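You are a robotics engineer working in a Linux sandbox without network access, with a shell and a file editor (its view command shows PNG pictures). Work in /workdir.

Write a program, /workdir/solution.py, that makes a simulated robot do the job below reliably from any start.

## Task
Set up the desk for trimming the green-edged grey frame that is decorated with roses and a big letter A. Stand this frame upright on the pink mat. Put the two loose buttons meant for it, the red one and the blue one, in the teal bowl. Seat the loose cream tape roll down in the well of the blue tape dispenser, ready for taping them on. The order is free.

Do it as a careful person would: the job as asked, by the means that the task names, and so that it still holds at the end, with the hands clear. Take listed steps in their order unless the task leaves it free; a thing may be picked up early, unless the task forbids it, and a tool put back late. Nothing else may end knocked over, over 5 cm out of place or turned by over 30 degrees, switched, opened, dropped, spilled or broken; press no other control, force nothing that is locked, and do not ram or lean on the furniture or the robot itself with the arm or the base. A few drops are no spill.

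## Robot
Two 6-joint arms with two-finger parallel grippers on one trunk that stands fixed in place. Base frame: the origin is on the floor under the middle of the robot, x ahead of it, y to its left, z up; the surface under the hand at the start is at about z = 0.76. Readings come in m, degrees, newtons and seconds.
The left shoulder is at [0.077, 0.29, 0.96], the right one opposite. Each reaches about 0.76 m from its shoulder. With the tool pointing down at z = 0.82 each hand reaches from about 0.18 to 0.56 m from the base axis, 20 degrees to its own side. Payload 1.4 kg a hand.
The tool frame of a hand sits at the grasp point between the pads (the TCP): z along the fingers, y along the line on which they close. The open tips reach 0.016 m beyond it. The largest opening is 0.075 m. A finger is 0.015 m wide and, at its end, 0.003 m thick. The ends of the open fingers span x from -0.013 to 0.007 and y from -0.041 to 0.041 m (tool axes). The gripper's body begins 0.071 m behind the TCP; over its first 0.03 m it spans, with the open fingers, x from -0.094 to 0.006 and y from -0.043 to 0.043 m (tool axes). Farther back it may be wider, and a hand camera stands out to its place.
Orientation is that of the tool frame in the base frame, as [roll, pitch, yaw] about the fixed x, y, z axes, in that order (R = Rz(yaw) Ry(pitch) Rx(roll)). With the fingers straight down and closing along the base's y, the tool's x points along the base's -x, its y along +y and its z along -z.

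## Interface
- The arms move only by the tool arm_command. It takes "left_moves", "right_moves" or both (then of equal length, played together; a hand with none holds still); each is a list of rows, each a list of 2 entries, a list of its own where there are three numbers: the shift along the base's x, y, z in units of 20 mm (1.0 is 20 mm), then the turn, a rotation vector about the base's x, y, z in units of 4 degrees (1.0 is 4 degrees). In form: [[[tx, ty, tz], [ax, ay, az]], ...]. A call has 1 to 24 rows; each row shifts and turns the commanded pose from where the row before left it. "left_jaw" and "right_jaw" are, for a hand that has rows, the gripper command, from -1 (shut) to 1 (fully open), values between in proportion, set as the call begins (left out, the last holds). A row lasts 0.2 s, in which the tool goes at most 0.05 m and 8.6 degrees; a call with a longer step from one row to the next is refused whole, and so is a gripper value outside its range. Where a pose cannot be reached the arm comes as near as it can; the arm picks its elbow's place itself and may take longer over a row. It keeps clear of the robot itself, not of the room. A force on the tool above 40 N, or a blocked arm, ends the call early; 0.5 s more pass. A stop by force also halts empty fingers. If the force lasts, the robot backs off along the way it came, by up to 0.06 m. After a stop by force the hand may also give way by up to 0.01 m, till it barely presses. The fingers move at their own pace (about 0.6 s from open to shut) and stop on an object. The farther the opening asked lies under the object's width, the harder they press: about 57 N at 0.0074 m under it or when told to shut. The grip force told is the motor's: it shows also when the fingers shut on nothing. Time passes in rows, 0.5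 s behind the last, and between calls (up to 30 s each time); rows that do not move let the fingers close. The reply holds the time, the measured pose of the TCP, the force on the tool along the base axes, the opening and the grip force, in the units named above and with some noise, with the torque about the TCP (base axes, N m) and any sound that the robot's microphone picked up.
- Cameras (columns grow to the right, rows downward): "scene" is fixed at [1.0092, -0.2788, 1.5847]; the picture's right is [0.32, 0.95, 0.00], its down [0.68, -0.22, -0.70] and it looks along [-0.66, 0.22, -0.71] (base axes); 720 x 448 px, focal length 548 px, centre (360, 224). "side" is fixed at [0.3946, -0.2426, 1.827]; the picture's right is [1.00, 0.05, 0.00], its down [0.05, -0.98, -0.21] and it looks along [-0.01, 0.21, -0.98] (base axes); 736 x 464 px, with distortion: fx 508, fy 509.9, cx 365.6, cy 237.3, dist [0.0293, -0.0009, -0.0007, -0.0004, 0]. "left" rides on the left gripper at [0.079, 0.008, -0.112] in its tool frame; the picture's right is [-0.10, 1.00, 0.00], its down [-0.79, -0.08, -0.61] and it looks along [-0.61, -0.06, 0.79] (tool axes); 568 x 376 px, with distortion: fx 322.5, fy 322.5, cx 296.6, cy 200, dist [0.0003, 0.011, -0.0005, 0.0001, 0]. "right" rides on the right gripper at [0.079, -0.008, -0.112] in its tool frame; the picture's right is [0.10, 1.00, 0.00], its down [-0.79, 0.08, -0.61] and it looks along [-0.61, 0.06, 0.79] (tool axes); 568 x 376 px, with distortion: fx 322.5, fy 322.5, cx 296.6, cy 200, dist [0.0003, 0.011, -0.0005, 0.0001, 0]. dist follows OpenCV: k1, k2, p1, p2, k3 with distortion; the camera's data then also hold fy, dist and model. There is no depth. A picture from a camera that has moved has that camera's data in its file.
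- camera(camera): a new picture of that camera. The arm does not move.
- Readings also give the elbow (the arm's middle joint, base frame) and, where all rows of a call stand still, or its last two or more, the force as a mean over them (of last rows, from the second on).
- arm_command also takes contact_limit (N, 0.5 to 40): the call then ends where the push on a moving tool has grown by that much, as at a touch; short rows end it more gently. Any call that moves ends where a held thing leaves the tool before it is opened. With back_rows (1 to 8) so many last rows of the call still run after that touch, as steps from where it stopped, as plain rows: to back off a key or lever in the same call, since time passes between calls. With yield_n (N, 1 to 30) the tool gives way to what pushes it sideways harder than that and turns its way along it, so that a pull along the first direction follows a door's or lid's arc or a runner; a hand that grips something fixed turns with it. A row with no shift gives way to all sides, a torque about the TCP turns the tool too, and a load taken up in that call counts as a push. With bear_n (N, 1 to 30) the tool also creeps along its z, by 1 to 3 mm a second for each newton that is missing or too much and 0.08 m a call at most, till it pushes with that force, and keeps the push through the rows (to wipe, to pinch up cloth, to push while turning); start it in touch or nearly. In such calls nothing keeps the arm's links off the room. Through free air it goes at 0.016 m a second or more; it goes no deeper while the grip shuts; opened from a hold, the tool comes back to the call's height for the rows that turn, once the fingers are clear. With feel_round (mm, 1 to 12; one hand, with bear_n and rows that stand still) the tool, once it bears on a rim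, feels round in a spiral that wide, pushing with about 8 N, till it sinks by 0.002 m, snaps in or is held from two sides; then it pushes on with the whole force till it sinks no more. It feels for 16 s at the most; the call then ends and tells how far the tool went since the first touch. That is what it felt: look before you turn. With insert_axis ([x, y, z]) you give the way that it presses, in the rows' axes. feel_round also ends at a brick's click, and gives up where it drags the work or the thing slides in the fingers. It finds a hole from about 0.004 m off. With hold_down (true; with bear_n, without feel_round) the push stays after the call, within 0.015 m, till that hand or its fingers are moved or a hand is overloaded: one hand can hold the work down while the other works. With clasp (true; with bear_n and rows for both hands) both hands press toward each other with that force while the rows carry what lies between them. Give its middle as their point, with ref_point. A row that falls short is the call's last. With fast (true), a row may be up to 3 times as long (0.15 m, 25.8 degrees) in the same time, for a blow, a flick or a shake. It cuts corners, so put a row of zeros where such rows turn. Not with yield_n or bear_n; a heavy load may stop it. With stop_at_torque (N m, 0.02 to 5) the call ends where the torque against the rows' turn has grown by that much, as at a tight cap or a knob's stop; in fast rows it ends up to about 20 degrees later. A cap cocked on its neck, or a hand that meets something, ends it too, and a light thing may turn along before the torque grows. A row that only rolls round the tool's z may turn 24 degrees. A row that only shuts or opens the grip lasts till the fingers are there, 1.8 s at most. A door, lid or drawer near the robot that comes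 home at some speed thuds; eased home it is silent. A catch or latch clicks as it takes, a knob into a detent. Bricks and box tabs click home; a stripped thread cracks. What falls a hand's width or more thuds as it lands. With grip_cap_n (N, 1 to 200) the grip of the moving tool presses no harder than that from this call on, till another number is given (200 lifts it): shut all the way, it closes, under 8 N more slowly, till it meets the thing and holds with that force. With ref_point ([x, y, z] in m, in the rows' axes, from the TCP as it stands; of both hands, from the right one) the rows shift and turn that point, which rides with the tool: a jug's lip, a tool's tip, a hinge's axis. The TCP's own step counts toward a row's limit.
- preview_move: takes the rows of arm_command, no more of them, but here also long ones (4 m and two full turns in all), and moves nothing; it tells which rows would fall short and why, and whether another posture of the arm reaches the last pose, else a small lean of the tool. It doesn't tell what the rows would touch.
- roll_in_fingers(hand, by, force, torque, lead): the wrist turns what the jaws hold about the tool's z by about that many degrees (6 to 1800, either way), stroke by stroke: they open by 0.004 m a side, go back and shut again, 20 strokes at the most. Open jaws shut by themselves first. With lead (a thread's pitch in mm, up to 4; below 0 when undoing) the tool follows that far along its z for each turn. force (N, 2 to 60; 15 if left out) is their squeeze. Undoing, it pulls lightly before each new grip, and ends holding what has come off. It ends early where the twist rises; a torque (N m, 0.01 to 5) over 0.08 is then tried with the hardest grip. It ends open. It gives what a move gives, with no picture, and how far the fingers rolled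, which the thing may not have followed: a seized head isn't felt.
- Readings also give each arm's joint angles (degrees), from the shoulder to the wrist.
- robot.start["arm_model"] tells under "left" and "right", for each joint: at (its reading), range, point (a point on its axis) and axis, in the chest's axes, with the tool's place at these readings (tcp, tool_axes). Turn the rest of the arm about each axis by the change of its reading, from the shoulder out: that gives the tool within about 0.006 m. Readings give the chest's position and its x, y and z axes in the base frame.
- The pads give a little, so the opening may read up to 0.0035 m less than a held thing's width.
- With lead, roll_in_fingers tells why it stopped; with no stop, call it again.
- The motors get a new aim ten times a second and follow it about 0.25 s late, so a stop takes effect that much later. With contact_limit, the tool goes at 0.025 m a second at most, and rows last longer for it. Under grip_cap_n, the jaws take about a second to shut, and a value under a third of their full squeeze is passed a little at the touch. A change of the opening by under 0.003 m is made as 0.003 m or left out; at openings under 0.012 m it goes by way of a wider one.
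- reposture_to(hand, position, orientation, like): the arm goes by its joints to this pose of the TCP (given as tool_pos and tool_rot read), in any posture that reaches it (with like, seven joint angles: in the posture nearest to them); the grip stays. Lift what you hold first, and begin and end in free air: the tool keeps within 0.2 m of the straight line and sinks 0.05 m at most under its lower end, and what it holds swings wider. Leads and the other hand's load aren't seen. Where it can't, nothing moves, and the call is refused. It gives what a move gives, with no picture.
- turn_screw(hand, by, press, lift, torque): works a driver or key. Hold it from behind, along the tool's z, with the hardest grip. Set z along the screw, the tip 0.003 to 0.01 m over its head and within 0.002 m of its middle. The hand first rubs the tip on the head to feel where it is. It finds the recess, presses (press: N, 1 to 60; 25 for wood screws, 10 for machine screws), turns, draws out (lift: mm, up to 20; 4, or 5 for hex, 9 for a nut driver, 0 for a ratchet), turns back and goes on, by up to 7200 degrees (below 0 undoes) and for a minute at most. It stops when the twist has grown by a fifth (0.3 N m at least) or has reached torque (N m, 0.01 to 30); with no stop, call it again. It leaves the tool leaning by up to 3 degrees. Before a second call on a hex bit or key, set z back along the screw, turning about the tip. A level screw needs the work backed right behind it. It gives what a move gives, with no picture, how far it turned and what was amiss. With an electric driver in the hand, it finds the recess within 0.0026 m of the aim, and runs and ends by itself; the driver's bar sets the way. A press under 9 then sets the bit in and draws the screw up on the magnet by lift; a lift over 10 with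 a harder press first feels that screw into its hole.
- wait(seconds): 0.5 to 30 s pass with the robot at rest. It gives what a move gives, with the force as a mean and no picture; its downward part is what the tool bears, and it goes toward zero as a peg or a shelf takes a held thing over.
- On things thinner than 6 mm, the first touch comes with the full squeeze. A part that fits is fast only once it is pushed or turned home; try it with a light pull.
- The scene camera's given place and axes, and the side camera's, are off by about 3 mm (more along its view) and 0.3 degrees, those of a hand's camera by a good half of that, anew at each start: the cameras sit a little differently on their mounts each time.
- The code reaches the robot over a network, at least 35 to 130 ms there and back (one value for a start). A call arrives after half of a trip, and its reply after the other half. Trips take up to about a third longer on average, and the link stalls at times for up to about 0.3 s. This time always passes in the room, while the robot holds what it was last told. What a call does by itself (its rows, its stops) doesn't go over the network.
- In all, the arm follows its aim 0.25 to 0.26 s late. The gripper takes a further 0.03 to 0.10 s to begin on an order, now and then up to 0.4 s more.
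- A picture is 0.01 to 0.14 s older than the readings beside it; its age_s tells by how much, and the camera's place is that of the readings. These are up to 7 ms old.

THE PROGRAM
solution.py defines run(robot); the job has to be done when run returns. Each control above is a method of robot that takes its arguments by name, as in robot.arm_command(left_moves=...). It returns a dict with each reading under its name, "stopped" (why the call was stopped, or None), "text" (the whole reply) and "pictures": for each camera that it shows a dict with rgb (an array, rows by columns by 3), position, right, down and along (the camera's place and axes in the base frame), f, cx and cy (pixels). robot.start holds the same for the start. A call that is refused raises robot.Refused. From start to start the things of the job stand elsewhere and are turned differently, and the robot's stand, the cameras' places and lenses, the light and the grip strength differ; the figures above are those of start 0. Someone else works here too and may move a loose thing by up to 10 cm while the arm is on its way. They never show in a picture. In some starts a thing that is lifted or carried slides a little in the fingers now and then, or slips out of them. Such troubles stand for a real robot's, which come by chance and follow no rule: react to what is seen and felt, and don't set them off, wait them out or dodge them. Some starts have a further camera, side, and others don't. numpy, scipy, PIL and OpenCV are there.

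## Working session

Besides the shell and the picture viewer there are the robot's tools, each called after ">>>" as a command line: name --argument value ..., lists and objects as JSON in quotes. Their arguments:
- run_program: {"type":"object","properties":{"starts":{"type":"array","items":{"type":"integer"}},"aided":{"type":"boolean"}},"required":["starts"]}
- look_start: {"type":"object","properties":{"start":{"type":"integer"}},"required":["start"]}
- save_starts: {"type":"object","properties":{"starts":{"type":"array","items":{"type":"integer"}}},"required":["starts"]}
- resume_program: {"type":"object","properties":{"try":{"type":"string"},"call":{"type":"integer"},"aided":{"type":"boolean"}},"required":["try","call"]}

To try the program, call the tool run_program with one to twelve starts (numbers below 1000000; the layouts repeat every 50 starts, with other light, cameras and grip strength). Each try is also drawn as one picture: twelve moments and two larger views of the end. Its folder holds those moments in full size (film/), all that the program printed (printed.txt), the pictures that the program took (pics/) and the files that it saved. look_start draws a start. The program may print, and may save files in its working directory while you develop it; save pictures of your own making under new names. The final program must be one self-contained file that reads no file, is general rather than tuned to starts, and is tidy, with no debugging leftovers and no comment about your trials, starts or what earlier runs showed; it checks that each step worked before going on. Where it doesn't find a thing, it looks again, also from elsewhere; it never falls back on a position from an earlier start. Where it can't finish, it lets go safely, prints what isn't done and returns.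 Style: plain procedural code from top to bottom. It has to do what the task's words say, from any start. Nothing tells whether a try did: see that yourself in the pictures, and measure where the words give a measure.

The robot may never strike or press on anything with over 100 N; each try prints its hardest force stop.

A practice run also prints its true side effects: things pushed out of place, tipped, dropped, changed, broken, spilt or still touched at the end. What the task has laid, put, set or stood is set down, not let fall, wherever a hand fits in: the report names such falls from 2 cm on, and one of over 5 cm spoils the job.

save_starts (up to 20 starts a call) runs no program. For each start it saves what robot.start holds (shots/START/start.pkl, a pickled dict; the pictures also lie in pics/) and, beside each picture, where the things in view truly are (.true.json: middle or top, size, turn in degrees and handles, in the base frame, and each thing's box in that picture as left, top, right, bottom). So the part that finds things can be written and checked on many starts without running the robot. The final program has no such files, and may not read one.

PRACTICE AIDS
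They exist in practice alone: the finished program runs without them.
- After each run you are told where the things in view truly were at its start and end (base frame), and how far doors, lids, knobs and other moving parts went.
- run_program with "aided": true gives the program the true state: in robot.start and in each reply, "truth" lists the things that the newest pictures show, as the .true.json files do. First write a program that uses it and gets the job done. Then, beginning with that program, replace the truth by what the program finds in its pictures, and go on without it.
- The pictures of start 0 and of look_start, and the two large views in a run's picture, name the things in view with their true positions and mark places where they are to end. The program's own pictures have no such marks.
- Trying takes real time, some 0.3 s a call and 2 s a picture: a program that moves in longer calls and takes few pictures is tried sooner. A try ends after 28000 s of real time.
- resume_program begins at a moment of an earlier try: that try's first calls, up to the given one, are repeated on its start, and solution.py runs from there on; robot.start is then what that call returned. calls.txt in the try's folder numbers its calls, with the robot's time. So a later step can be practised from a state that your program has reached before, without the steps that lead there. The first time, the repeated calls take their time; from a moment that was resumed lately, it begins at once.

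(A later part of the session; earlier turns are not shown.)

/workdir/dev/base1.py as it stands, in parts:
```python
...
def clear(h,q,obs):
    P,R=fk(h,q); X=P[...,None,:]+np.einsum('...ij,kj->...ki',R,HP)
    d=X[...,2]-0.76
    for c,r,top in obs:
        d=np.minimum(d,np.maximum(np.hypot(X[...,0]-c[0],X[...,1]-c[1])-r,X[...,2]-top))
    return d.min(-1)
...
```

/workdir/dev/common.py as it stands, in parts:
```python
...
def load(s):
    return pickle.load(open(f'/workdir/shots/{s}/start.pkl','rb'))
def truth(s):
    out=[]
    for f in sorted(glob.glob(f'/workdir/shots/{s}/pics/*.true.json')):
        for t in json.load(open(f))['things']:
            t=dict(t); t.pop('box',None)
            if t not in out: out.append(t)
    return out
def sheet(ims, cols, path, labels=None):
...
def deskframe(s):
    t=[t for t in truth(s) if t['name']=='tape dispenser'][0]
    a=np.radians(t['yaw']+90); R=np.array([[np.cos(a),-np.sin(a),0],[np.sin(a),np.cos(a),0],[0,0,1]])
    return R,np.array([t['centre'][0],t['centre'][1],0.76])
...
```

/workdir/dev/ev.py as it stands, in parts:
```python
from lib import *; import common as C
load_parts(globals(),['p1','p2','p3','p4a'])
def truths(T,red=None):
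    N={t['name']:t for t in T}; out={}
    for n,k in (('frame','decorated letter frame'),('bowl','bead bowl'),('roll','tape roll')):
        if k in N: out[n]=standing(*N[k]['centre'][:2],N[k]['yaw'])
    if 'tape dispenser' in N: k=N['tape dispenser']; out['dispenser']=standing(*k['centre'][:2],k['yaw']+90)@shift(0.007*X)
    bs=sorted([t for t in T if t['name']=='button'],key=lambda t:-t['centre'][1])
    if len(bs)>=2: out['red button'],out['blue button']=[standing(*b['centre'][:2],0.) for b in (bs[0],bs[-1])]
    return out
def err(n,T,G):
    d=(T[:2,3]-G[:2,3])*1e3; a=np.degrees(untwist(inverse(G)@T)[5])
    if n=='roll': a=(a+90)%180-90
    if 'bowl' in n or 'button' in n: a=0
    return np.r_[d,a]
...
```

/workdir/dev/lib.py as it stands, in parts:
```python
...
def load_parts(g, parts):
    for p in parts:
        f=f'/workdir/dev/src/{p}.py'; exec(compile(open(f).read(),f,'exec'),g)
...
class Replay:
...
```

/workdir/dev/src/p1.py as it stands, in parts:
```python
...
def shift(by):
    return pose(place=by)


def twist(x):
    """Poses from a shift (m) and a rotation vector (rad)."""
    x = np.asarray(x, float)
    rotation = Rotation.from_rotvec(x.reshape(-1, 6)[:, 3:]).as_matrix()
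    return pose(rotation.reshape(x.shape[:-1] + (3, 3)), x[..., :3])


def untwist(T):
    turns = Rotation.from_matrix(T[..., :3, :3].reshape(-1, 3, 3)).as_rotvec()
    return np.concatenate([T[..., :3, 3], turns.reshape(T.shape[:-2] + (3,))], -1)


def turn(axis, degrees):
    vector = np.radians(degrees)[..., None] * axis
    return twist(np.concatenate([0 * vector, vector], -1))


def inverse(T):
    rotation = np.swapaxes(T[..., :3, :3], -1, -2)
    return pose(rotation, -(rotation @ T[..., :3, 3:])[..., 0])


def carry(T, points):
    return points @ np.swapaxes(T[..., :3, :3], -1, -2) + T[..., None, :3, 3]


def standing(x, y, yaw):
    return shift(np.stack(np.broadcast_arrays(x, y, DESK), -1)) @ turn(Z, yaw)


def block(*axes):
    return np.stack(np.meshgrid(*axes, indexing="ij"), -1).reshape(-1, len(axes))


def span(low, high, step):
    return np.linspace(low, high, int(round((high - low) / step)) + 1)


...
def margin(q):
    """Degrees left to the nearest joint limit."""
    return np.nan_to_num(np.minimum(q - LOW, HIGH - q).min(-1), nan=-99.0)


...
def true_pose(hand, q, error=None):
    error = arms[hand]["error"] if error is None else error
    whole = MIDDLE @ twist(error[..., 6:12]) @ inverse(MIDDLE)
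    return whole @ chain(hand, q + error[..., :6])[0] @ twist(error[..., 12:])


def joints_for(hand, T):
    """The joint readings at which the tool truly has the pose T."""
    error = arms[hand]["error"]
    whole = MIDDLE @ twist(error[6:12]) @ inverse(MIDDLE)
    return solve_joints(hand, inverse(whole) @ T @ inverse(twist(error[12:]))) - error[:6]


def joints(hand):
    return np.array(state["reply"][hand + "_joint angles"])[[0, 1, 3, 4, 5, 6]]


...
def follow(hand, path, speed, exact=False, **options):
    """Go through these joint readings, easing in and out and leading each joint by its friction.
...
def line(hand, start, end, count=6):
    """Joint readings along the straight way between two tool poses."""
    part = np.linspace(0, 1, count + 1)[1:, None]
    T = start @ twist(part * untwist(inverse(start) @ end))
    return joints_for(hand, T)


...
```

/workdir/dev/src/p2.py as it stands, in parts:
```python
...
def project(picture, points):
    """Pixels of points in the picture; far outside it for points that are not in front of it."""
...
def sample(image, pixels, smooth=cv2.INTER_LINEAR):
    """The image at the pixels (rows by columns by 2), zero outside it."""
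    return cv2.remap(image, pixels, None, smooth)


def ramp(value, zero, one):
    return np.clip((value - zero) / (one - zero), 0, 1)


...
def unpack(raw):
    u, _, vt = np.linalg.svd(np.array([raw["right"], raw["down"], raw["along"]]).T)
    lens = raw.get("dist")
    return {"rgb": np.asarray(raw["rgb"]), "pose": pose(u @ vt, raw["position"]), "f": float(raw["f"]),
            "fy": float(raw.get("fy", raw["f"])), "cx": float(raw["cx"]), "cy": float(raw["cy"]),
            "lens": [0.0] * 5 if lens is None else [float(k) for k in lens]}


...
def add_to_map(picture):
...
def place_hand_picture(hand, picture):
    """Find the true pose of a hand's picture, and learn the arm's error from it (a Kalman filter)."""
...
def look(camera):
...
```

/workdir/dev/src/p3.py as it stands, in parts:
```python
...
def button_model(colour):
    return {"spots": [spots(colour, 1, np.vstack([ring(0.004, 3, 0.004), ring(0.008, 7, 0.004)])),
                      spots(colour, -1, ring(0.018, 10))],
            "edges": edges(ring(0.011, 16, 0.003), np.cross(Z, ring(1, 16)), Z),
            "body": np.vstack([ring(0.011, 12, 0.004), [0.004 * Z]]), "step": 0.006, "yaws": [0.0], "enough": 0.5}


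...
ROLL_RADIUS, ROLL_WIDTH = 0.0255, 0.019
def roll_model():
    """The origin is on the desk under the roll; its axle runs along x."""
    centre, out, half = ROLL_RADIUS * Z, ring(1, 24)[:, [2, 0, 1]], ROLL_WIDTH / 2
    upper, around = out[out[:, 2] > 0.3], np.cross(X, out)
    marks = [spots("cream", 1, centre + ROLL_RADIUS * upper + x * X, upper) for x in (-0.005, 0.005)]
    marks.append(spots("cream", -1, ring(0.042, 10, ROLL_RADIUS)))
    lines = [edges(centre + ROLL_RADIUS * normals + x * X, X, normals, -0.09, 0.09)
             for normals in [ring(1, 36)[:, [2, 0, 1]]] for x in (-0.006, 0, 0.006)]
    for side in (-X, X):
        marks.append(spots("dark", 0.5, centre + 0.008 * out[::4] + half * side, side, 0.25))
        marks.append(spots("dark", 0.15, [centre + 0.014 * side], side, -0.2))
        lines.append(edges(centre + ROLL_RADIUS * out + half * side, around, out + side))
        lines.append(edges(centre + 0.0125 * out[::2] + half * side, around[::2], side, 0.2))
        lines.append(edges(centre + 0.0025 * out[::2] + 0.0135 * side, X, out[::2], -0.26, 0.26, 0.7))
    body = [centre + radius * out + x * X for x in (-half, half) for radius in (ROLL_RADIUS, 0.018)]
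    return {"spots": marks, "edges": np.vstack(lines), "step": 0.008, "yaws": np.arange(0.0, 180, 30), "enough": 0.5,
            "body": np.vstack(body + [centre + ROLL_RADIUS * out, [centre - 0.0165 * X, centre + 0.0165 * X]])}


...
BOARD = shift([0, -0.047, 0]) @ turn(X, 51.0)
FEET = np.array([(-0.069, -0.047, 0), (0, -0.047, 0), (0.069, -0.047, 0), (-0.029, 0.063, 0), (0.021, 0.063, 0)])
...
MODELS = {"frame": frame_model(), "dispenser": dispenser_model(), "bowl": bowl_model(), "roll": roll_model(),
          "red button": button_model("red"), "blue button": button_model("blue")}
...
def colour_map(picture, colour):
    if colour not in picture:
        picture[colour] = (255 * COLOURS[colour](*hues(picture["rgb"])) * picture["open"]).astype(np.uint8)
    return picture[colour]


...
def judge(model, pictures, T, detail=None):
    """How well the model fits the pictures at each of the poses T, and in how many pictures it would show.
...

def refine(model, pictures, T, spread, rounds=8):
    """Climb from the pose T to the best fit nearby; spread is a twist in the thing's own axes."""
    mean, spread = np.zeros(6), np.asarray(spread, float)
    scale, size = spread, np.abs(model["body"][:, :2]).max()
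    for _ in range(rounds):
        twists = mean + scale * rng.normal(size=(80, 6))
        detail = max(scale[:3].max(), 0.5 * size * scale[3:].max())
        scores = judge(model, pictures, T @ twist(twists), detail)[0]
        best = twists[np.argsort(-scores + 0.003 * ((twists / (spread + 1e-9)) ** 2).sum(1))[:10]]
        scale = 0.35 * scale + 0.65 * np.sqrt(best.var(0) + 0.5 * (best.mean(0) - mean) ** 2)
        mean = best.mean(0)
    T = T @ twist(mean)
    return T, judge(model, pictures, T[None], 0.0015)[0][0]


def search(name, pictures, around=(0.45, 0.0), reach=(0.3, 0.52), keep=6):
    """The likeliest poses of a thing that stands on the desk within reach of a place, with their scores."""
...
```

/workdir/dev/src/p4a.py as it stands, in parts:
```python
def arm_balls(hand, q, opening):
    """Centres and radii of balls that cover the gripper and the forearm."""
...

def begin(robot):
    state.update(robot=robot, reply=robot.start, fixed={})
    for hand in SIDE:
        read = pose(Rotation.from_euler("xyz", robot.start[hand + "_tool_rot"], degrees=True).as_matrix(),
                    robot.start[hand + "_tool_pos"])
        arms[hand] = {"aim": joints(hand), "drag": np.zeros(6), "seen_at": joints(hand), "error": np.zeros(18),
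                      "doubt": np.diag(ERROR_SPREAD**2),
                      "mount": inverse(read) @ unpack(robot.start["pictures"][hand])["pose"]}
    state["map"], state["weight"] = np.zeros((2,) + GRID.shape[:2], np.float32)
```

```bash
cd /workdir/dev; cat > src/p4.py <<'EOF'
# ---------------------------------------------------------------- the mat and the clutter

PLAN_CELL = 0.004
PLAN = block(span(0.1, 1.0, PLAN_CELL), span(-0.66, 0.66, PLAN_CELL), [DESK]).reshape(226, -1, 3)


def share_of_views(pictures, colour):
    """For each cell of PLAN, the share of the pictures that see this colour there."""
    pixels = [project(picture, PLAN) for picture in pictures]
    shown = sum(sample(picture["open"], at) for picture, at in zip(pictures, pixels))
    found = sum(sample(cv2.medianBlur(colour_map(picture, colour), 5), at) / 255 for picture, at in zip(pictures, pixels))
    return found / (shown + 0.1)


def disc(size):
    return cv2.getStructuringElement(cv2.MORPH_ELLIPSE, (size, size))


def largest_patch(mask, worth=1.0):
    labels, count = ndimage.label(mask)
    if not count:
        return mask
    return (labels == 1 + np.argmax(ndimage.sum(mask * worth, labels, np.arange(count) + 1))).astype(np.uint8)


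def filled(mask):
    hull = np.zeros_like(mask)
    return cv2.fillConvexPoly(hull, cv2.convexHull(cv2.findNonZero(mask)), 1) if mask.any() else hull


def map_desk(pictures):
    """Find the free part of the mat, and the clutter: the space through which no camera saw the bare top."""
    pink = share_of_views(pictures, "pink")
    mat = largest_patch(cv2.morphologyEx((pink > 0.6).astype(np.uint8), cv2.MORPH_OPEN, disc(7)), pink)
    if mat.sum() * PLAN_CELL**2 < 0.015:
        return False
    state["mat"] = ndimage.distance_transform_edt(mat) * PLAN_CELL
    wood = (share_of_views(pictures, "wood") > 0.85).astype(np.uint8)
    desk = filled(largest_patch(cv2.morphologyEx(wood, cv2.MORPH_OPEN, disc(9))))
    state["desk"] = ndimage.distance_transform_edt(desk) * PLAN_CELL
    columns = PLAN[::3, ::3][state["desk"][::3, ::3] > 0.03]
    voxels = columns[:, None] + span(0.012, 0.228, 0.012)[:, None] * Z
    free = np.zeros(voxels.shape[:2], bool)
    for picture in pictures:
        on_mat = np.zeros_like(picture["open"])
        outline = project(picture, PLAN[mat > 0]).clip(-3000, 3000).astype(np.int32)
        cv2.fillConvexPoly(on_mat, cv2.convexHull(outline), 1)
        bare = np.maximum(colour_map(picture, "wood"), colour_map(picture, "pink") * on_mat)
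        bare = cv2.morphologyEx((bare > 110).astype(np.uint8), cv2.MORPH_CLOSE, disc(3))
        free |= sample(cv2.erode(bare, disc(5)), project(picture, voxels), cv2.INTER_NEAREST) > 0
    state["voxels"] = voxels[~free]
    clutter = np.vstack([voxels[~free], PLAN[(cv2.erode(filled(mat), disc(9)) > mat)] + 0.018 * Z])
    known = cKDTree(np.vstack([body(name) for name in things]))
    state["clutter"] = clutter[known.query(clutter)[0] > 0.04]
    return True


def body(name):
    return carry(things[name], MODELS[name]["body"])


def room(table, points):
    """How far inside a region of PLAN the points lie."""
    cells = np.rint((points[..., :2] - PLAN[0, 0, :2]) / PLAN_CELL).astype(int)
    return table[cells[..., 0].clip(0, len(table) - 1), cells[..., 1].clip(0, table.shape[1] - 1)]


EOF
cat > t22.py <<'EOF'
from ev import *
load_parts(globals(),['p4'])
import types
def show():
    im=np.zeros(PLAN.shape,np.uint8); im[state['desk']>0]=(70,45,10); im[state['mat']>0]=(140,40,90)
    c=state['clutter']; c=c[np.argsort(c[:,2])]; ij=np.rint((c[:,:2]-PLAN[0,0,:2])/PLAN_CELL).astype(int); col=cv2.applyColorMap(((c[:,2]-DESK)/0.23*255).astype(np.uint8)[None],cv2.COLORMAP_JET)[0,:,::-1]
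    for (i,j),k in zip(ij,col): im[max(0,i-1):i+2,max(0,j-1):j+2]=k
    for n in things:
        for i,j in np.rint((body(n)[:,:2]-PLAN[0,0,:2])/PLAN_CELL).astype(int): im[i,j]=255
    return cv2.resize(im,None,fx=1.6,fy=1.6,interpolation=0)
def survey_views(run):
    R=Replay(run); begin(R); P=[]
    for n,kw,rep in R.log:
        if n!='camera': state['reply']=rep; R.i+=1; continue
        p=look(kw['camera'])
        if kw['camera']=='side': continue
        add_to_map(p); P.append(p)
        if len(P)==7: break
    state['reply']=R.start
    for h in SIDE: p=unpack(R.start['pictures'][h]); place_hand_picture(h,p); P.append(p)
    return P
if __name__=='__main__':
    ims=[];lab=[]
    for s in (0,1,2):
        P=survey_views(f'007_start{s}'); G=truths(C.truth(s)); things.clear(); t=time.time()
        for n in MODELS: r=search(n,P); things[n]=r[0][0]; print(n,err(n,r[0][0],G[n]).round(1),[round(float(x[1]),2) for x in r],end='; ')
        print(time.time()-t); map_desk(P); ims.append(show()); lab.append(s)
    for s in (7,8,16,23,27,38):
        V=pickle.load(open(f'/workdir/tmp/views{s}.pkl','rb')); things.update(truths(C.truth(s))); map_desk(list(V.values())); ims.append(show()); lab.append(s)
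    C.sheet(ims,3,'/workdir/tmp/s.png',lab)
EOF
python3 t22.py
```

```text
frame [ 3.9 -4.1  0.2] [1.6, 0.73, 0.7, 0.68, 0.68, 0.67]; dispenser [ 2.4 -3.9 -0.3] [1.73, 1.72, 1.12, 0.81, 0.6, 0.56]; bowl [ 0.  -4.6  0. ] [1.95, 1.95, 1.95, 1.95, 1.95, 0.53]; roll [ 2.6 -4.6  0.6] [1.38, 0.81, 0.76, 0.76, 0.71, 0.69]; red button [ 2.8 -3.5  0. ] [1.63, 0.83, 0.75, 0.71, 0.71, 0.69]; blue button [ 1.9 -3.6  0. ] [1.94, 0.59, 0.5, 0.49, 0.41, 0.4]; 9.948755741119385
frame [-0.2 -3.1  0.1] [1.34, 0.81, 0.73, 0.71, 0.66, 0.58]; dispenser [ 0.2 -2.9  0.2] [1.72, 1.13, 0.78, 0.62, 0.62, 0.61]; bowl [-1.8 -4.2  0. ] [1.91, 1.91, 1.91, 1.91, 1.91, 1.91]; roll [-0.3 -2.5  1.2] [1.59, 1.56, 0.78, 0.73, 0.73, 0.72]; red button [-0.5 -2.2  0. ] [1.74, 0.89, 0.89, 0.79, 0.78, 0.75]; blue button [-0.5 -3.3  0. ] [1.96, 0.53, 0.5, 0.42, 0.4, 0.37]; 10.234200239181519
frame [  4.4 -10.   -0.8] [1.52, 0.65, 0.62, 0.6, 0.6, 0.55]; dispenser [ 2.6 -7.5 -0.3] [1.54, 1.53, 0.97, 0.79, 0.59, 0.56]; bowl [ 1.  -6.7  0. ] [1.91, 1.91, 1.91, 1.91, 0.58, 0.54]; roll [ 3.2 -8.2  0.5] [1.5, 0.77, 0.77, 0.71, 0.67, 0.67]; red button [ 3.6 -9.6  0. ] [1.53, 0.82, 0.77, 0.72, 0.72, 0.7]; blue button [ 3.3 -8.   0. ] [1.89, 0.57, 0.56, 0.49, 0.49, 0.44]; 10.29284381866455
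```

View /workdir/tmp/s.png

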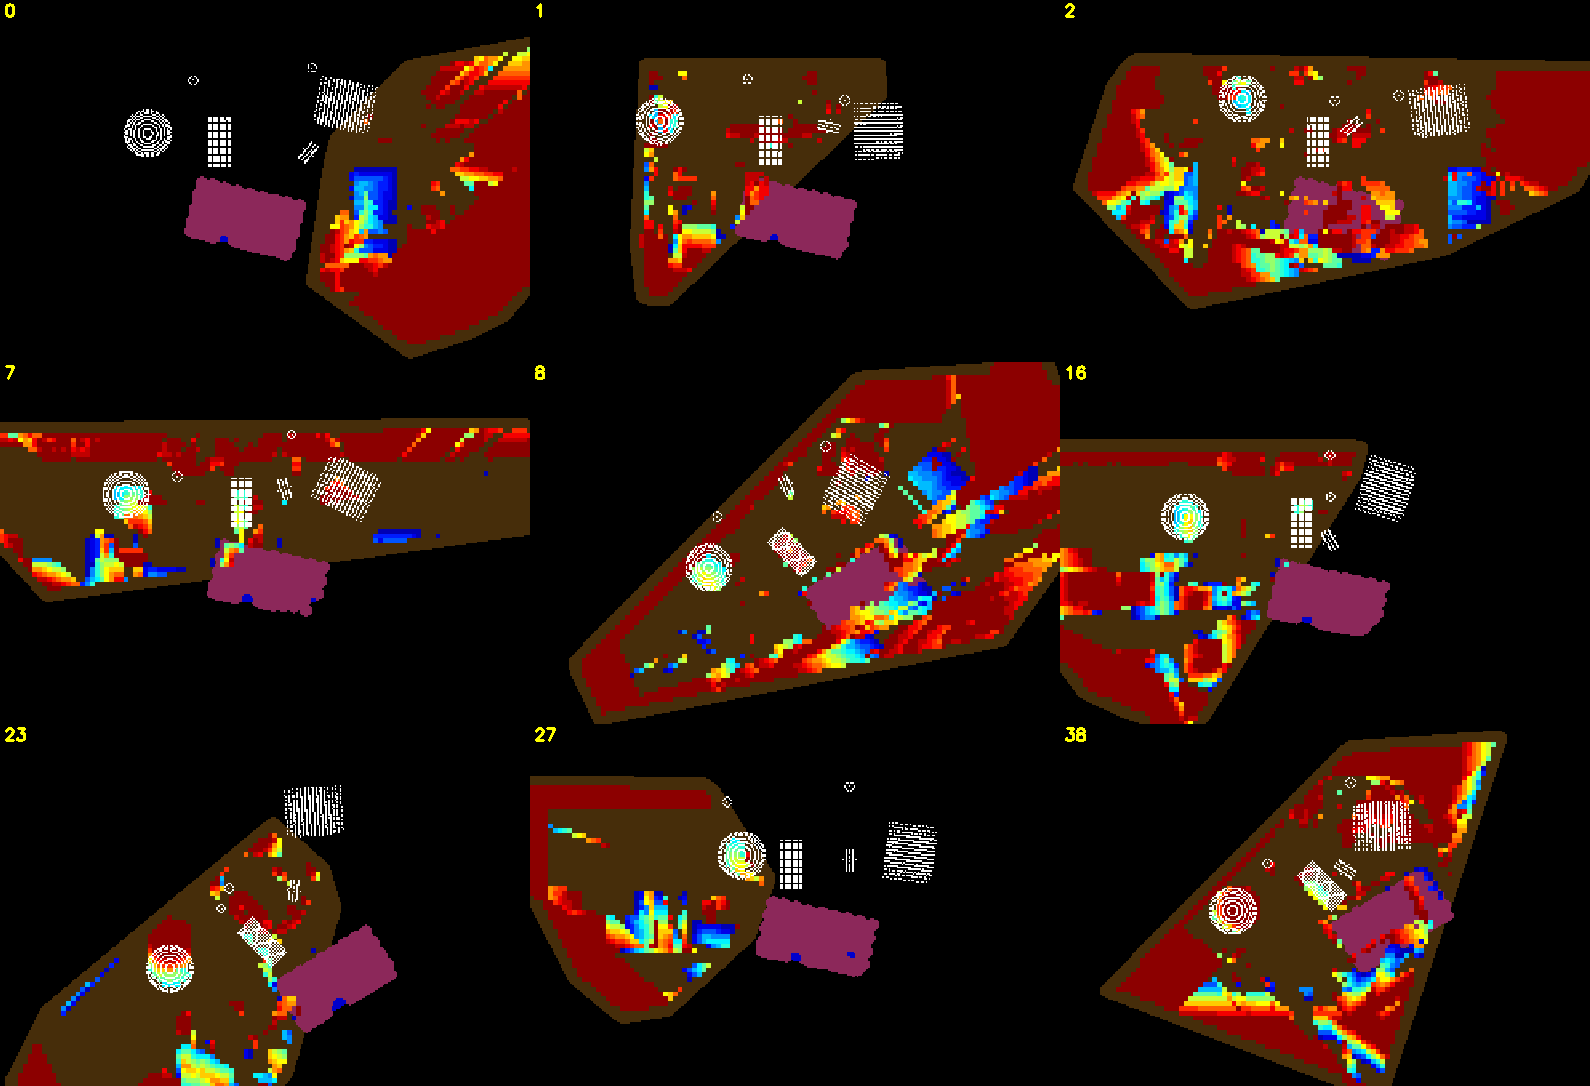

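```bash
cd /workdir/dev; python3 - <<'EOF'
s=open('src/p4.py').read()
a=s.index("    wood = (share_of_views"); b=s.index("def body(name)")
s=s[:a]+'''    wood = (share_of_views(pictures, "wood") > 0.85).astype(np.uint8)
    state["desk"] = ndimage.distance_transform_edt(filled(cv2.morphologyEx(wood, cv2.MORPH_OPEN, disc(11)))) * PLAN_CELL
    columns = PLAN[::3, ::3]
    voxels = columns.reshape(-1, 1, 3) + span(0.012, 0.228, 0.012)[:, None] * Z
    free = cKDTree(np.vstack([body(name) for name in things])).query(voxels, distance_upper_bound=0.035)[0] < 1
    for picture in pictures:
        on_mat = np.zeros_like(picture["open"])
        outline = project(picture, PLAN[mat > 0]).clip(-3000, 3000).astype(np.int32)
        cv2.fillConvexPoly(on_mat, cv2.convexHull(outline), 1)
        bare = np.maximum(colour_map(picture, "wood"), colour_map(picture, "pink") * on_mat)
        bare = cv2.morphologyEx((bare > 110).astype(np.uint8), cv2.MORPH_CLOSE, disc(3))
        free |= sample(cv2.erode(bare, disc(3)), project(picture, voxels), cv2.INTER_NEAREST) > 0
    solid = ~free.reshape(columns.shape[:2] + (-1,)) & (state["desk"][::3, ::3, None] > 0.04)
    for layer in range(1, solid.shape[2]):
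        solid[..., layer] &= ndimage.maximum_filter(solid[..., layer - 1], 3)
    lying_on_mat = PLAN[cv2.erode(filled(mat), disc(7)) > mat] + 0.018 * Z
    state["clutter"] = np.vstack([voxels[solid.reshape(free.shape)], lying_on_mat])
    return True


'''+s[b:]
open('src/p4.py','w').write(s)
s=open('t22.py').read()
s=s.replace("        for n in MODELS: r=search(n,P); things[n]=r[0][0]; print(n,err(n,r[0][0],G[n]).round(1),[round(float(x[1]),2) for x in r],end='; ')\n        print(time.time()-t); ","        things.update(G); ")
s=s.replace("for s in (7,8,16,23,27,38)","for s in (8,23,38)")
open('t22.py','w').write(s)
EOF
python3 t22.py
```

```text
(no output)
```

View /workdir/tmp/s.png

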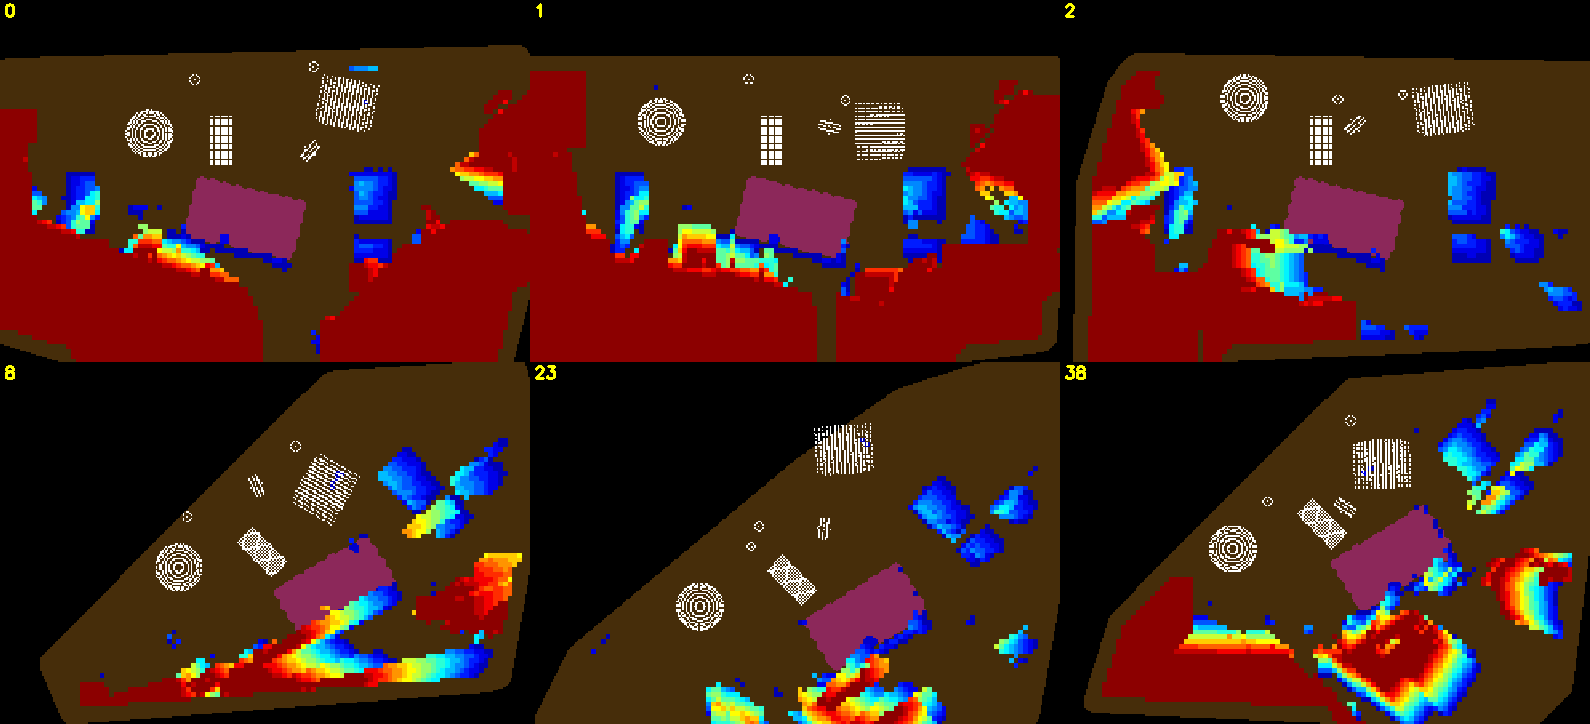

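```bash
cd /workdir/dev; python3 - <<'EOF'
s=open('src/p3.py').read()
a=s.index("def refine(")
s=s[:a]+'''def refine(name, pictures, T, spread, axes=None):
    """Climb from the pose T to the best fit nearby. spread is a twist in the pose axes, or in the thing's own."""
    model, axes = MODELS[name], T if axes is None else axes
    mean, spread, rest = np.zeros(6), np.asarray(spread, float), inverse(axes) @ T
    scale, size = spread, np.abs(model["body"][:, :2]).max()
    for _ in range(8):
        twists = mean + scale * rng.normal(size=(80, 6))
        scores = judge(model, pictures, axes @ twist(twists) @ rest, max(scale[:3].max(), 0.5 * size * scale[3:].max()))[0]
        best = twists[np.argsort(-scores + 0.003 * ((twists / (spread + 1e-9)) ** 2).sum(1))[:10]]
        scale = 0.35 * scale + 0.65 * np.sqrt(best.var(0) + 0.5 * (best.mean(0) - mean) ** 2)
        mean = best.mean(0)
    T = axes @ twist(mean) @ rest
    (score,), (views,) = judge(model, pictures, T[None], 0.0015)
    return T, score * (views + 0.4) / (views + 0.15)


def search(name, pictures, around=(0.45, 0.0), reach=(0.3, 0.52), rest=np.eye(4), keep=5):
    """The likeliest pose, and its score, of a thing that rests on the desk within reach of a place."""
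    model = MODELS[name]
    step, yaws = model["step"], model["yaws"]
    tries = block(*[middle + span(-r, r, step) for middle, r in zip(around, reach)], yaws)
    if name == "roll" and "dispenser" in things:
        tries = tries[cKDTree(body("dispenser")[:, :2]).query(tries[:, :2])[0] > 0.006]
    scores = np.concatenate([judge(model, pictures, standing(*tries[i:i + 4000].T) @ rest)[0]
                             for i in range(0, len(tries), 4000)])
    tries = tries[np.argsort(-scores)[:600]]
    tries = tries[np.argsort(-judge(model, pictures, standing(*tries.T) @ rest, 0.5 * step)[0])]
    spread, fits = [0.6 * step, 0.6 * step, 0, 0, 0, 0.2 * (len(yaws) > 1)], []
    while len(tries) and len(fits) < keep:
        fits.append(refine(name, pictures, standing(*tries[0]) @ rest, spread, standing(*tries[0])))
        apart = np.abs(tries - tries[0])
        tries = tries[(np.hypot(apart[:, 0], apart[:, 1]) > 2.2 * step) | (np.abs(apart[:, 2] - 180) < 140)]
    return best_of(fits)


def best_of(fits):
    return max(fits, key=lambda fit: fit[1])


def body(name):
    return carry(things[name], MODELS[name]["body"])


def without(picture, points):
    """A copy of the picture in which what lies behind these points counts as hidden."""
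    copy = {key: picture[key] for key in ("rgb", "pose", "f", "fy", "cx", "cy", "lens")}
    outline = cv2.convexHull(project(picture, points).astype(np.int32))
    copy["open"] = picture["open"] * cv2.erode(cv2.fillConvexPoly(np.ones_like(picture["open"]), outline, 0), disc(7))
    return copy


def disc(size):
    return cv2.getStructuringElement(cv2.MORPH_ELLIPSE, (size, size))


'''
s=s.replace(', "enough": 0.5}','}').replace(',\n            "enough": 0.5}','}').replace(' "enough": 0.5,','')
open('src/p3.py','w').write(s)
s=open('src/p4.py').read()
s=s.replace('''def disc(size):
    return cv2.getStructuringElement(cv2.MORPH_ELLIPSE, (size, size))


''','').replace('''def body(name):
    return carry(things[name], MODELS[name]["body"])


''','')
s=s.replace('''    return True

''','''    tall = np.kron(solid[..., 2], np.ones((3, 3)))[:PLAN.shape[0], :PLAN.shape[1]]
    state["aside"] = ndimage.distance_transform_edt(tall == 0) * PLAN_CELL
    return True

''',1)
open('src/p4.py','w').write(s)
s=open('src/p2.py').read()
s+='''def fixed_views():
    return [look(camera) for camera in state["fixed"]]


'''
open('src/p2.py','w').write(s)
s=open('src/p4a.py').read()
balls=s[:s.index("def begin")]; begin=s[s.index("def begin"):]
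open('src/p5.py','w').write('''# ---------------------------------------------------------------- keeping clear

STAND = np.vstack([block(span(0.04, 0.16, 0.02), span(-0.44, 0.44, 0.02), [0.82, 0.855]),
                   block([0.02, 0.06, 0.1], [-0.34, -0.3, -0.26, 0.26, 0.3, 0.34], span(0.87, 1.0, 0.02)),
                   block([-0.02], [-0.02, 0.02], span(0.87, 1.5, 0.02))])
FINGER_BALLS = 26


'''+balls+'''def obstacles(hand, *ignored):
    other = "left" if hand == "right" else "right"
    centres, radii = arm_balls(other, joints(other), gap(other))
    shell = centres[:, None] + radii[:, None, None] * np.vstack([np.eye(3), -np.eye(3)])
    parts = [STAND, state["clutter"], shell.reshape(-1, 3)] + [body(name) for name in things if name not in ignored]
    return cKDTree(np.vstack(parts))


def clearance(hand, q, opening, tree, load=None, touching=False):
    """The least distance from the arm, and from the points that it carries, to the desk and the obstacles."""
    centres, radii = arm_balls(hand, q, opening)
    if load is not None:
        centres, radii = np.concatenate([centres, carry(true_pose(hand, q), load)], -2), np.r_[radii, np.zeros(len(load))]
    height = centres[..., 2] - DESK + 0.03 * touching * (np.arange(len(radii)) < FINGER_BALLS)
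    return (np.minimum(tree.query(centres, distance_upper_bound=0.1)[0], height) - radii).min(-1).clip(max=0.045)


def elbow_room(hand, q):
    """From 0 to 1: how wide a berth the low parts of the arm give the clutter, whose thin parts may be unseen."""
    centres, radii = arm_balls(hand, q, 0.04)
    above = np.maximum(centres[..., 2] - radii - DESK - 0.18, 0)
    return ramp((room(state["aside"], centres) - radii + 3 * above).min(-1), -0.03, 0.1)


def travel(hand, goal, speed=0.16):
    """Go to the joint readings goal by a short way that keeps clear. False if there is none, or on a stop."""
    name, grip = state["held"].get(hand, (None, None))
    tree, start = obstacles(hand, name), joints(hand)
    load = None if name is None else carry(grip, MODELS[name]["body"][::1 + len(MODELS[name]["body"]) // 150])
    ends = clearance(hand, np.array([start, goal]), gap(hand), tree, load)
    for count, wildness in [(1, 0.0), (70, 1.0), (150, 2.0), (300, 3.0)]:
        size = wildness * rng.uniform(0.15, 1, (count, 1, 1))
        inner = start + np.sort(rng.uniform(0, 1, (count, 2, 1)), 1) * (goal - start)
        inner += size * (rng.normal(size=(count, 2, 6)) * [6, 6, 8, 9, 7, 7] + [0, -12, 0, 6, 0, 0])
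        corners = np.concatenate([np.tile(start, (count, 1, 1)), inner.clip(LOW + 2, HIGH - 2), np.tile(goal, (count, 1, 1))], 1)
        ways = np.concatenate([np.linspace(corners[:, k], corners[:, k + 1], 13, axis=1) for k in range(3)], 1)
        places = true_pose(hand, ways)[..., :3, 3]
        steps = np.linalg.norm(np.diff(places, axis=1, prepend=places[:, :1]), axis=-1)
        steps += 0.002 * np.abs(np.diff(ways, axis=1, prepend=ways[:, :1])).max(-1)
        gone, free = steps.cumsum(1), clearance(hand, ways, gap(hand), tree, load)
        wanted = np.minimum(ends[0] + 0.1 * gone, ends[1] + 0.1 * (gone[:, -1:] - gone)) - 0.004
        safe = (free >= np.minimum(wanted, 0.03 - 0.006 * wildness)).all(1)
        crowding = 1 - elbow_room(hand, ways)
        height = 0 if name is None else 8 * (places[..., 2] - places[:, [0, -1], 2].max(1, keepdims=True)).clip(0)
        cost = (steps * (1 + 6 * ramp(free, 0.03, 0) ** 2 + 2 * crowding + height)).sum(1)
        if safe.any() and (wildness or crowding.max() < crowding[0, [0, -1]].max() + 0.2):
            return follow(hand, corners[np.argmin(np.where(safe, cost, np.inf)), 1:], speed)
    return False


# ---------------------------------------------------------------- choosing grasps and places

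DOWN = turn(Y, 180.0)
OPENING = {"frame": 0.058, "roll": 0.048, "red button": 0.04, "blue button": 0.04}
WIDTH = {"frame": (0.006, 0.032), "roll": (0.0145, 0.022), "red button": (0.014, 0.025), "blue button": (0.014, 0.025)}
HOME = {"frame": None, "roll": "dispenser", "red button": "bowl", "blue button": "bowl"}
BACK = shift(-0.055 * Z)


def lift(name):
    return shift((0.03 if name == "frame" else 0.05) * Z)


def tips_at(place, yaw, tilt):
    """Tool poses that put the lowest corner of the finger ends at a place, tilted about the closing line."""
    corner = np.stack([0.001 + 0.005 * np.tanh(tilt / 12), 0 * tilt, 0.016 + 0 * tilt], -1)
    return shift(place) @ turn(Z, yaw) @ DOWN @ turn(Y, tilt) @ shift(-corner)


def grasps(name):
    """Tool poses, in the thing's axes, at which it can be held, and what each costs."""
    if name == "frame":
        table = np.array([(x, lean, flip) for lean in range(-90, 91, 15) for x in (-0.045, 0.053) for flip in (-90, 90)
                          if abs(lean) <= 15 or lean * x < 0], float)
        x, lean, flip = table.T
        T = BOARD @ shift(np.stack([x, 0.154 + 0 * x, 0.006 + 0 * x], 1)) @ turn(Z, lean) @ turn(X, 90.0) @ turn(Z, flip + 90)
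        return T, 0.15 * (x > 0) + 0.3 * (lean / 90) ** 2
    if name == "roll":
        yaw, tilt = block([-90.0, 90.0], span(-30, 50, 10)).T
        return tips_at((ROLL_RADIUS + 0.011) * Z, yaw, tilt), 0.5 * (tilt / 45) ** 2
    yaw, tilt = block(span(0, 345, 15), span(-24, 48, 12)).T
    return tips_at(0 * Z, yaw, tilt), 0.7 * (tilt / 45) ** 2


def fits_at(name, T, distance):
    """Whether the thing at the poses T would keep this distance from the clutter and the other things."""
    tree = cKDTree(np.vstack([state["clutter"]] + [body(other) for other in things if other != name]))
    points = MODELS[name]["body"][::1 + len(MODELS[name]["body"]) // 80]
    return np.isinf(tree.query(carry(T, points), distance_upper_bound=distance)[0]).all(-1)


def goals(name):
    """Poses at which the thing is to be let go, and what each costs."""
    if name == "frame":
        middle = PLAN[state["mat"] > 0].mean(0)
        spots_on_mat = PLAN[::3, ::3][state["mat"][::3, ::3] > 0.03]
        T = shift(spots_on_mat[:, None] + 0.002 * Z) @ turn(Z, span(0, 350, 10))
        T = T[room(state["mat"], carry(T, FEET)).min(-1) > 0.007]
        T = T[fits_at(name, T, 0.012)]
        edge = room(state["mat"], carry(T, FEET)).min(-1)
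        return T, 1.2 * ramp(edge, 0.025, 0.005) + 3 * np.linalg.norm(T[:, :3, 3] - middle, axis=1)
    if name == "roll":
        yaw, roll = block([-90.0, 90.0], span(-30, 30, 10)).T
        T = things["dispenser"] @ shift(0.045 * Z) @ turn(Z, yaw) @ turn(X, roll) @ shift(-ROLL_RADIUS * Z)
        return T, 0.4 * (roll / 30) ** 2
    yaw, heading, tilt = np.vstack([block(span(0, 345, 15), [0], [0]), block(span(0, 345, 15), span(0, 300, 60), [18, 36])]).T
    T = things["bowl"] @ shift(0.017 * Z) @ turn(Z, heading) @ turn(X, tilt) @ turn(Z, yaw - heading)
    return T, 0.4 * (tilt / 36) ** 2


def stations(name, T):
    """The tool at the thing, lifted with it, and drawn back from it."""
    return np.stack([T, lift(name) @ T, T @ BACK], -3)


def ease(hand, name, T):
    """How well the joints reach the stations of the tool poses T: at most 1, and very low where they don't."""
    spare = margin(joints_for(hand, stations(name, T))).min(-1)
    return np.where(spare > 1.5, ramp(spare, 0, 16) - 0.5 * (1 + T[..., 2, 2]), -99)


def space(hand, name, T, opening, tree):
    """How well the arm keeps clear at the stations of the reachable tool poses T."""
    q = joints_for(hand, stations(name, T))
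    free = clearance(hand, q, opening, tree, touching=True).min(-1)
    return np.where(free > 0.002, 1.5 * ramp(free, 0, 0.02) + 1.5 * elbow_room(hand, q[:, 0]), -99)


def best_places(hand, name, holds, places, costs):
    """For each hold (a tool pose in the thing's axes) the best of the places, and its score."""
    scores = np.array([ease(hand, name, places @ hold) - costs for hold in holds])
    order = np.argsort(-scores + rng.uniform(0, 0.15, scores.shape), axis=1)[:, :max(16, 300 // len(holds))]
    scores = np.take_along_axis(scores, order, 1)
    able = scores > -50
    tree = obstacles(hand, name, "dispenser" if name == "roll" else None)
    scores[able] += space(hand, name, (places[order] @ holds[:, None])[able], WIDTH[name][1] + 0.008, tree)
    return places[order[np.arange(len(holds)), scores.argmax(1)]], scores.max(1)


def sources(name):
    """Poses as from which the thing can be taken: the frame turns a little to meet fingers that close askew."""
    if name != "frame":
        return things[name][None], np.zeros(1)
    yaw = np.array([0.0, -12, 12, -24, 24])
    return things[name] @ shift(0.048 * Y) @ turn(Z, yaw) @ shift(-0.048 * Y), np.abs(yaw) / 12


def plan_move(name, places, costs):
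    """The best hand, grasp and place for moving a thing to one of the places, or None."""
    holds, hold_costs = grasps(name)
    starts, start_costs = sources(name)
    plans = []
    for hand in SIDE:
        T = starts[:, None] @ holds
        scores = ease(hand, name, T) - hold_costs - start_costs[:, None]
        able = scores > -50
        scores[able] += space(hand, name, T[able], OPENING[name], obstacles(hand, name, resting_on(name)))
        picks = [k for k in np.argsort(-scores.max(0))[:30] if scores[:, k].max() > -50]
        if picks and len(places):
            for k, place, score in zip(picks, *best_places(hand, name, holds[picks], places, costs)):
                start = scores[:, k].argmax()
                plans.append({"name": name, "hand": hand, "hold": holds[k], "place": place, "score": score + scores[start, k],
                              "skew": inverse(things[name]) @ starts[start]})
    plans = [plan for plan in plans if plan["score"] > -50]
    return max(plans, key=lambda plan: plan["score"] + 0.3 * state["setbacks"] * rng.uniform(), default=None)


def resting_on(name):
    return "dispenser" if name == "roll" and things[name][2, 3] > DESK + 0.006 else None


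def stopovers(name):
    """Free places on the desk from which one of the hands could take the thing to its goal."""
    T = standing(*block(span(0.3, 0.58, 0.035), span(-0.28, 0.32, 0.04), span(0, 330, 30)).T)
    T = T[(room(state["desk"], T[:, :3, 3]) > 0.09) & (room(state["mat"], T[:, :3, 3]) == 0)]
    T = T[fits_at(name, T, 0.03)]
    holds, hold_costs = grasps(name)
    places, costs = goals(name)
    onward = np.full(len(T), -99.0)
    for hand in SIDE if len(places) and len(T) else ():
        for hold, score in zip(holds, best_places(hand, name, holds, places, costs)[1] - hold_costs):
            if score > -50:
                onward = np.maximum(onward, ease(hand, name, T @ hold) + score)
    costs = 2 * np.linalg.norm(T[:, :3, 3] - things[name][:3, 3], axis=1) - onward - 0.7 * fits_at(name, T, 0.06)
    return T[onward > -50], costs[onward > -50]


''')
begin=begin.replace("fixed={})","fixed={}, held={}, setbacks=0, clutter=np.zeros((0, 3)),\n                 aside=np.ones(PLAN.shape[:2]))\n    things.clear()")
open('src/p6.py','w').write(begin)
EOF
cat > t23.py <<'EOF'
from lib import *; import common as C
load_parts(globals(),['p1','p2','p3','p4','p5','p6'])
import types
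from ev import truths
for s in map(int,sys.argv[1:]):
    d=C.load(s); begin(types.SimpleNamespace(start=d)); state['reply']=dict(d)
    for h in SIDE: state['reply'][h+'_joint angles']=np.insert(PARK,2,0)
    V=pickle.load(open(f'/workdir/tmp/views{s}.pkl','rb')); things.update(truths(C.truth(s))); map_desk(list(V.values())); out=f'{s:2d}'; t=time.time()
    A,o=C.deskframe(s); lever=cKDTree(np.linspace([0.045,-0.35,0.17],[0.19,-0.35,0.08],20)@A.T+o)
    for n in ('roll','frame','red button','blue button'):
        p=plan_move(n,*goals(n)); tag=''
        if p is None:
            p=plan_move(n,*stopovers(n))
            if p: things[n]=p['place']; tag=p['hand'][0]+'>'; p=plan_move(n,*goals(n))
        if p is None: out+=f' | {n[:4]} NONE {tag}'; continue
        tl=[np.degrees(np.arccos(-(T@p['hold'])[2,2])) for T in (things[n],p['place'])]
        out+=f" | {tag}{p['hand'][0]} {p['score']:.1f} t{tl[0]:.0f},{tl[1]:.0f}"
        if n=='frame': out+=f" e{room(state['mat'],carry(p['place'],FEET)).min()*1e3:.0f} k{np.degrees(untwist(p['skew'])[5]):.0f}"
        if 'blue' in n: c,r=arm_balls(p['hand'],joints_for(p['hand'],stations(n,p['place']@p['hold'])),0.035); out+=f" lever {(lever.query(c)[0]-r).min()*1e3-8:.0f}"
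        things[n]=p['place']
    print(out,f'{time.time()-t:.0f}s')
EOF
sed -i "s/load_parts(globals(),\['p1','p2','p3','p4a'\])/load_parts(globals(),['p1','p2','p3','p4','p5','p6'])/" ev.py; export OMP_NUM_THREADS=1; (python3 t23.py $(seq 0 19) > /tmp/a.txt & python3 t23.py $(seq 20 39) > /tmp/b.txt; wait); cat /tmp/a.txt /tmp/b.txt
```

```text
 0 | l 7.0 t10,40 | r 5.5 t67,67 e11 k0 | r 6.6 t0,0 | r 6.6 t12,12 lever 113 1s
 1 | r 7.1 t30,40 | r 5.9 t41,41 e8 k0 | r 7.0 t0,nan | r 6.6 t12,12 lever 46 1s
 2 | l 7.9 t10,20 | l 6.6 t39,39 e9 k0 | r 6.8 t24,6 | r 6.7 t0,0 lever 153 1s
 3 | l 7.8 t20,30 | l 6.9 t39,39 e12 k0 | l 6.2 t24,42 | r 6.7 t0,0 lever 122 1s
 4 | r 7.8 t20,20 | l 6.8 t41,41 e16 k0 | r 6.4 t24,6 | r 6.5 t12,13 lever 79 1s
 5 | r 7.4 t30,40 | l 5.8 t57,57 e9 k0 | r 7.2 t0,0 | r 6.6 t12,12 lever 193 1s
 6 | l 7.7 t10,30 | l 6.8 t48,48 e14 k0 | l 6.6 t0,36 | r 6.8 t12,12 lever 128 1s
 7 | r 6.9 t10,10 | r 6.2 t57,57 e9 k0 | r 6.9 t0,nan | r 6.6 t0,18 lever 61 1s
 8 | r 7.6 t20,40 | l 3.9 t67,67 e9 k0 | r 6.8 t0,18 | r 6.6 t0,18 lever 196 1s
 9 | l 7.4 t30,50 | r 5.3 t67,67 e8 k0 | r 5.8 t24,6 | r 6.7 t0,18 lever 49 1s
10 | r 7.8 t20,20 | r 6.2 t67,67 e11 k0 | r 6.6 t12,7 | r 6.7 t0,0 lever 73 0s
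11 | l>r 7.5 t30,40 | l 6.8 t39,39 e11 k0 | r 6.6 t0,36 | r 5.8 t24,42 lever 152 1s
12 | r 7.2 t30,50 | l 5.4 t41,41 e8 k0 | r 5.7 t24,8 | r 6.5 t12,13 lever 62 1s
13 | l 7.8 t0,20 | l 5.7 t41,41 e14 k0 | r 6.9 t0,0 | r 6.5 t12,19 lever 89 1s
14 | r 7.8 t20,20 | l 4.8 t41,41 e8 k0 | r 5.2 t12,7 | r 6.7 t0,0 lever 171 1s
15 | r 8.0 t10,10 | l 1.2 t67,67 e8 k24 | r 7.2 t0,nan | r 6.6 t12,12 lever 145 1s
16 | r 6.3 t30,30 | r 6.8 t41,41 e12 k0 | r 6.6 t0,0 | r 6.2 t12,19 lever 51 1s
17 | r 7.8 t20,30 | l 5.5 t48,48 e11 k0 | r 5.5 t24,24 | r 6.6 t0,18 lever 182 0s
18 | r 7.5 t20,20 | r 6.7 t41,41 e12 k0 | r 7.2 t0,0 | r 6.6 t12,12 lever 121 1s
19 | l 7.8 t20,20 | r 6.6 t48,48 e11 k0 | l 6.5 t12,30 | r 6.7 t0,18 lever 105 1s
20 | r 7.8 t20,20 | l 5.2 t39,39 e11 k0 | r 7.1 t0,0 | r 6.6 t12,12 lever 143 1s
21 | l 7.6 t10,30 | l 4.7 t67,67 e8 k0 | r 7.2 t0,0 | r 6.5 t0,18 lever 97 1s
22 | r 7.8 t20,20 | r 6.8 t41,41 e12 k0 | r 7.0 t12,12 | r 6.6 t12,12 lever 139 1s
23 | l>r 7.4 t30,50 | l 6.7 t41,41 e8 k0 | red  NONE  | blue NONE  2s
24 | r 7.9 t10,20 | l 6.9 t41,41 e13 k0 | r 7.2 t0,nan | r 6.6 t12,12 lever 186 1s
25 | r 6.5 t20,20 | l 7.2 t39,39 e16 k0 | r 7.0 t0,0 | r 6.6 t12,12 lever 139 1s
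26 | r 8.0 t10,10 | l 6.6 t41,41 e9 k0 | r 6.7 t12,6 | r 6.5 t0,0 lever 38 1s
27 | l 7.8 t20,20 | r 6.7 t41,41 e11 k0 | r 7.2 t0,0 | r 6.6 t12,12 lever 146 1s
28 | r 8.0 t10,10 | l 6.3 t48,48 e8 k0 | r 6.9 t12,6 | r 6.7 t0,0 lever 49 1s
29 | l 7.8 t20,30 | l 6.4 t48,48 e8 k0 | r 7.2 t0,0 | r 6.6 t12,12 lever 93 1s
30 | r 7.9 t10,20 | r 3.8 t67,67 e12 k-24 | r 7.0 t12,12 | r 6.6 t12,12 lever 158 1s
31 | l 7.6 t20,30 | l 6.8 t39,39 e13 k0 | r 7.2 t0,0 | r 6.6 t0,18 lever 134 2s
32 | r 8.0 t10,10 | r 6.9 t48,48 e16 k0 | r 7.0 t0,nan | r 6.5 t12,19 lever 111 1s
33 | roll NONE  | r 6.6 t48,48 e11 k0 | r 7.2 t0,0 | r 6.6 t12,12 lever 64 1s
34 | l 7.7 t10,30 | l 5.9 t39,39 e12 k0 | r 7.2 t0,0 | r 6.6 t12,12 lever 92 1s
35 | r 8.0 t10,10 | l 7.1 t41,41 e14 k0 | r 7.2 t0,0 | r 6.6 t12,12 lever 83 1s
36 | l 8.0 t10,10 | fram NONE  | r 6.8 t24,6 | r 6.7 t0,0 lever 144 1s
37 | r 7.0 t20,20 | r 6.4 t57,57 e11 k0 | r 6.9 t0,0 | r 6.6 t0,18 lever 66 1s
38 | l>r 7.9 t10,20 | r 6.2 t67,67 e11 k0 | r 7.0 t0,18 | r 6.6 t12,12 lever 125 1s
39 | r 7.8 t20,20 | l 4.8 t78,78 e8 k12 | r 6.8 t0,0 | r 6.4 t0,18 lever 46 1s/workdir/dev/t23.py:16: RuntimeWarning: invalid value encountered in arccos
  tl=[np.degrees(np.arccos(-(T@p['hold'])[2,2])) for T in (things[n],p['place'])]
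/workdir/dev/t23.py:16: RuntimeWarning: invalid value encountered in arccos
  tl=[np.degrees(np.arccos(-(T@p['hold'])[2,2])) for T in (things[n],p['place'])]
```

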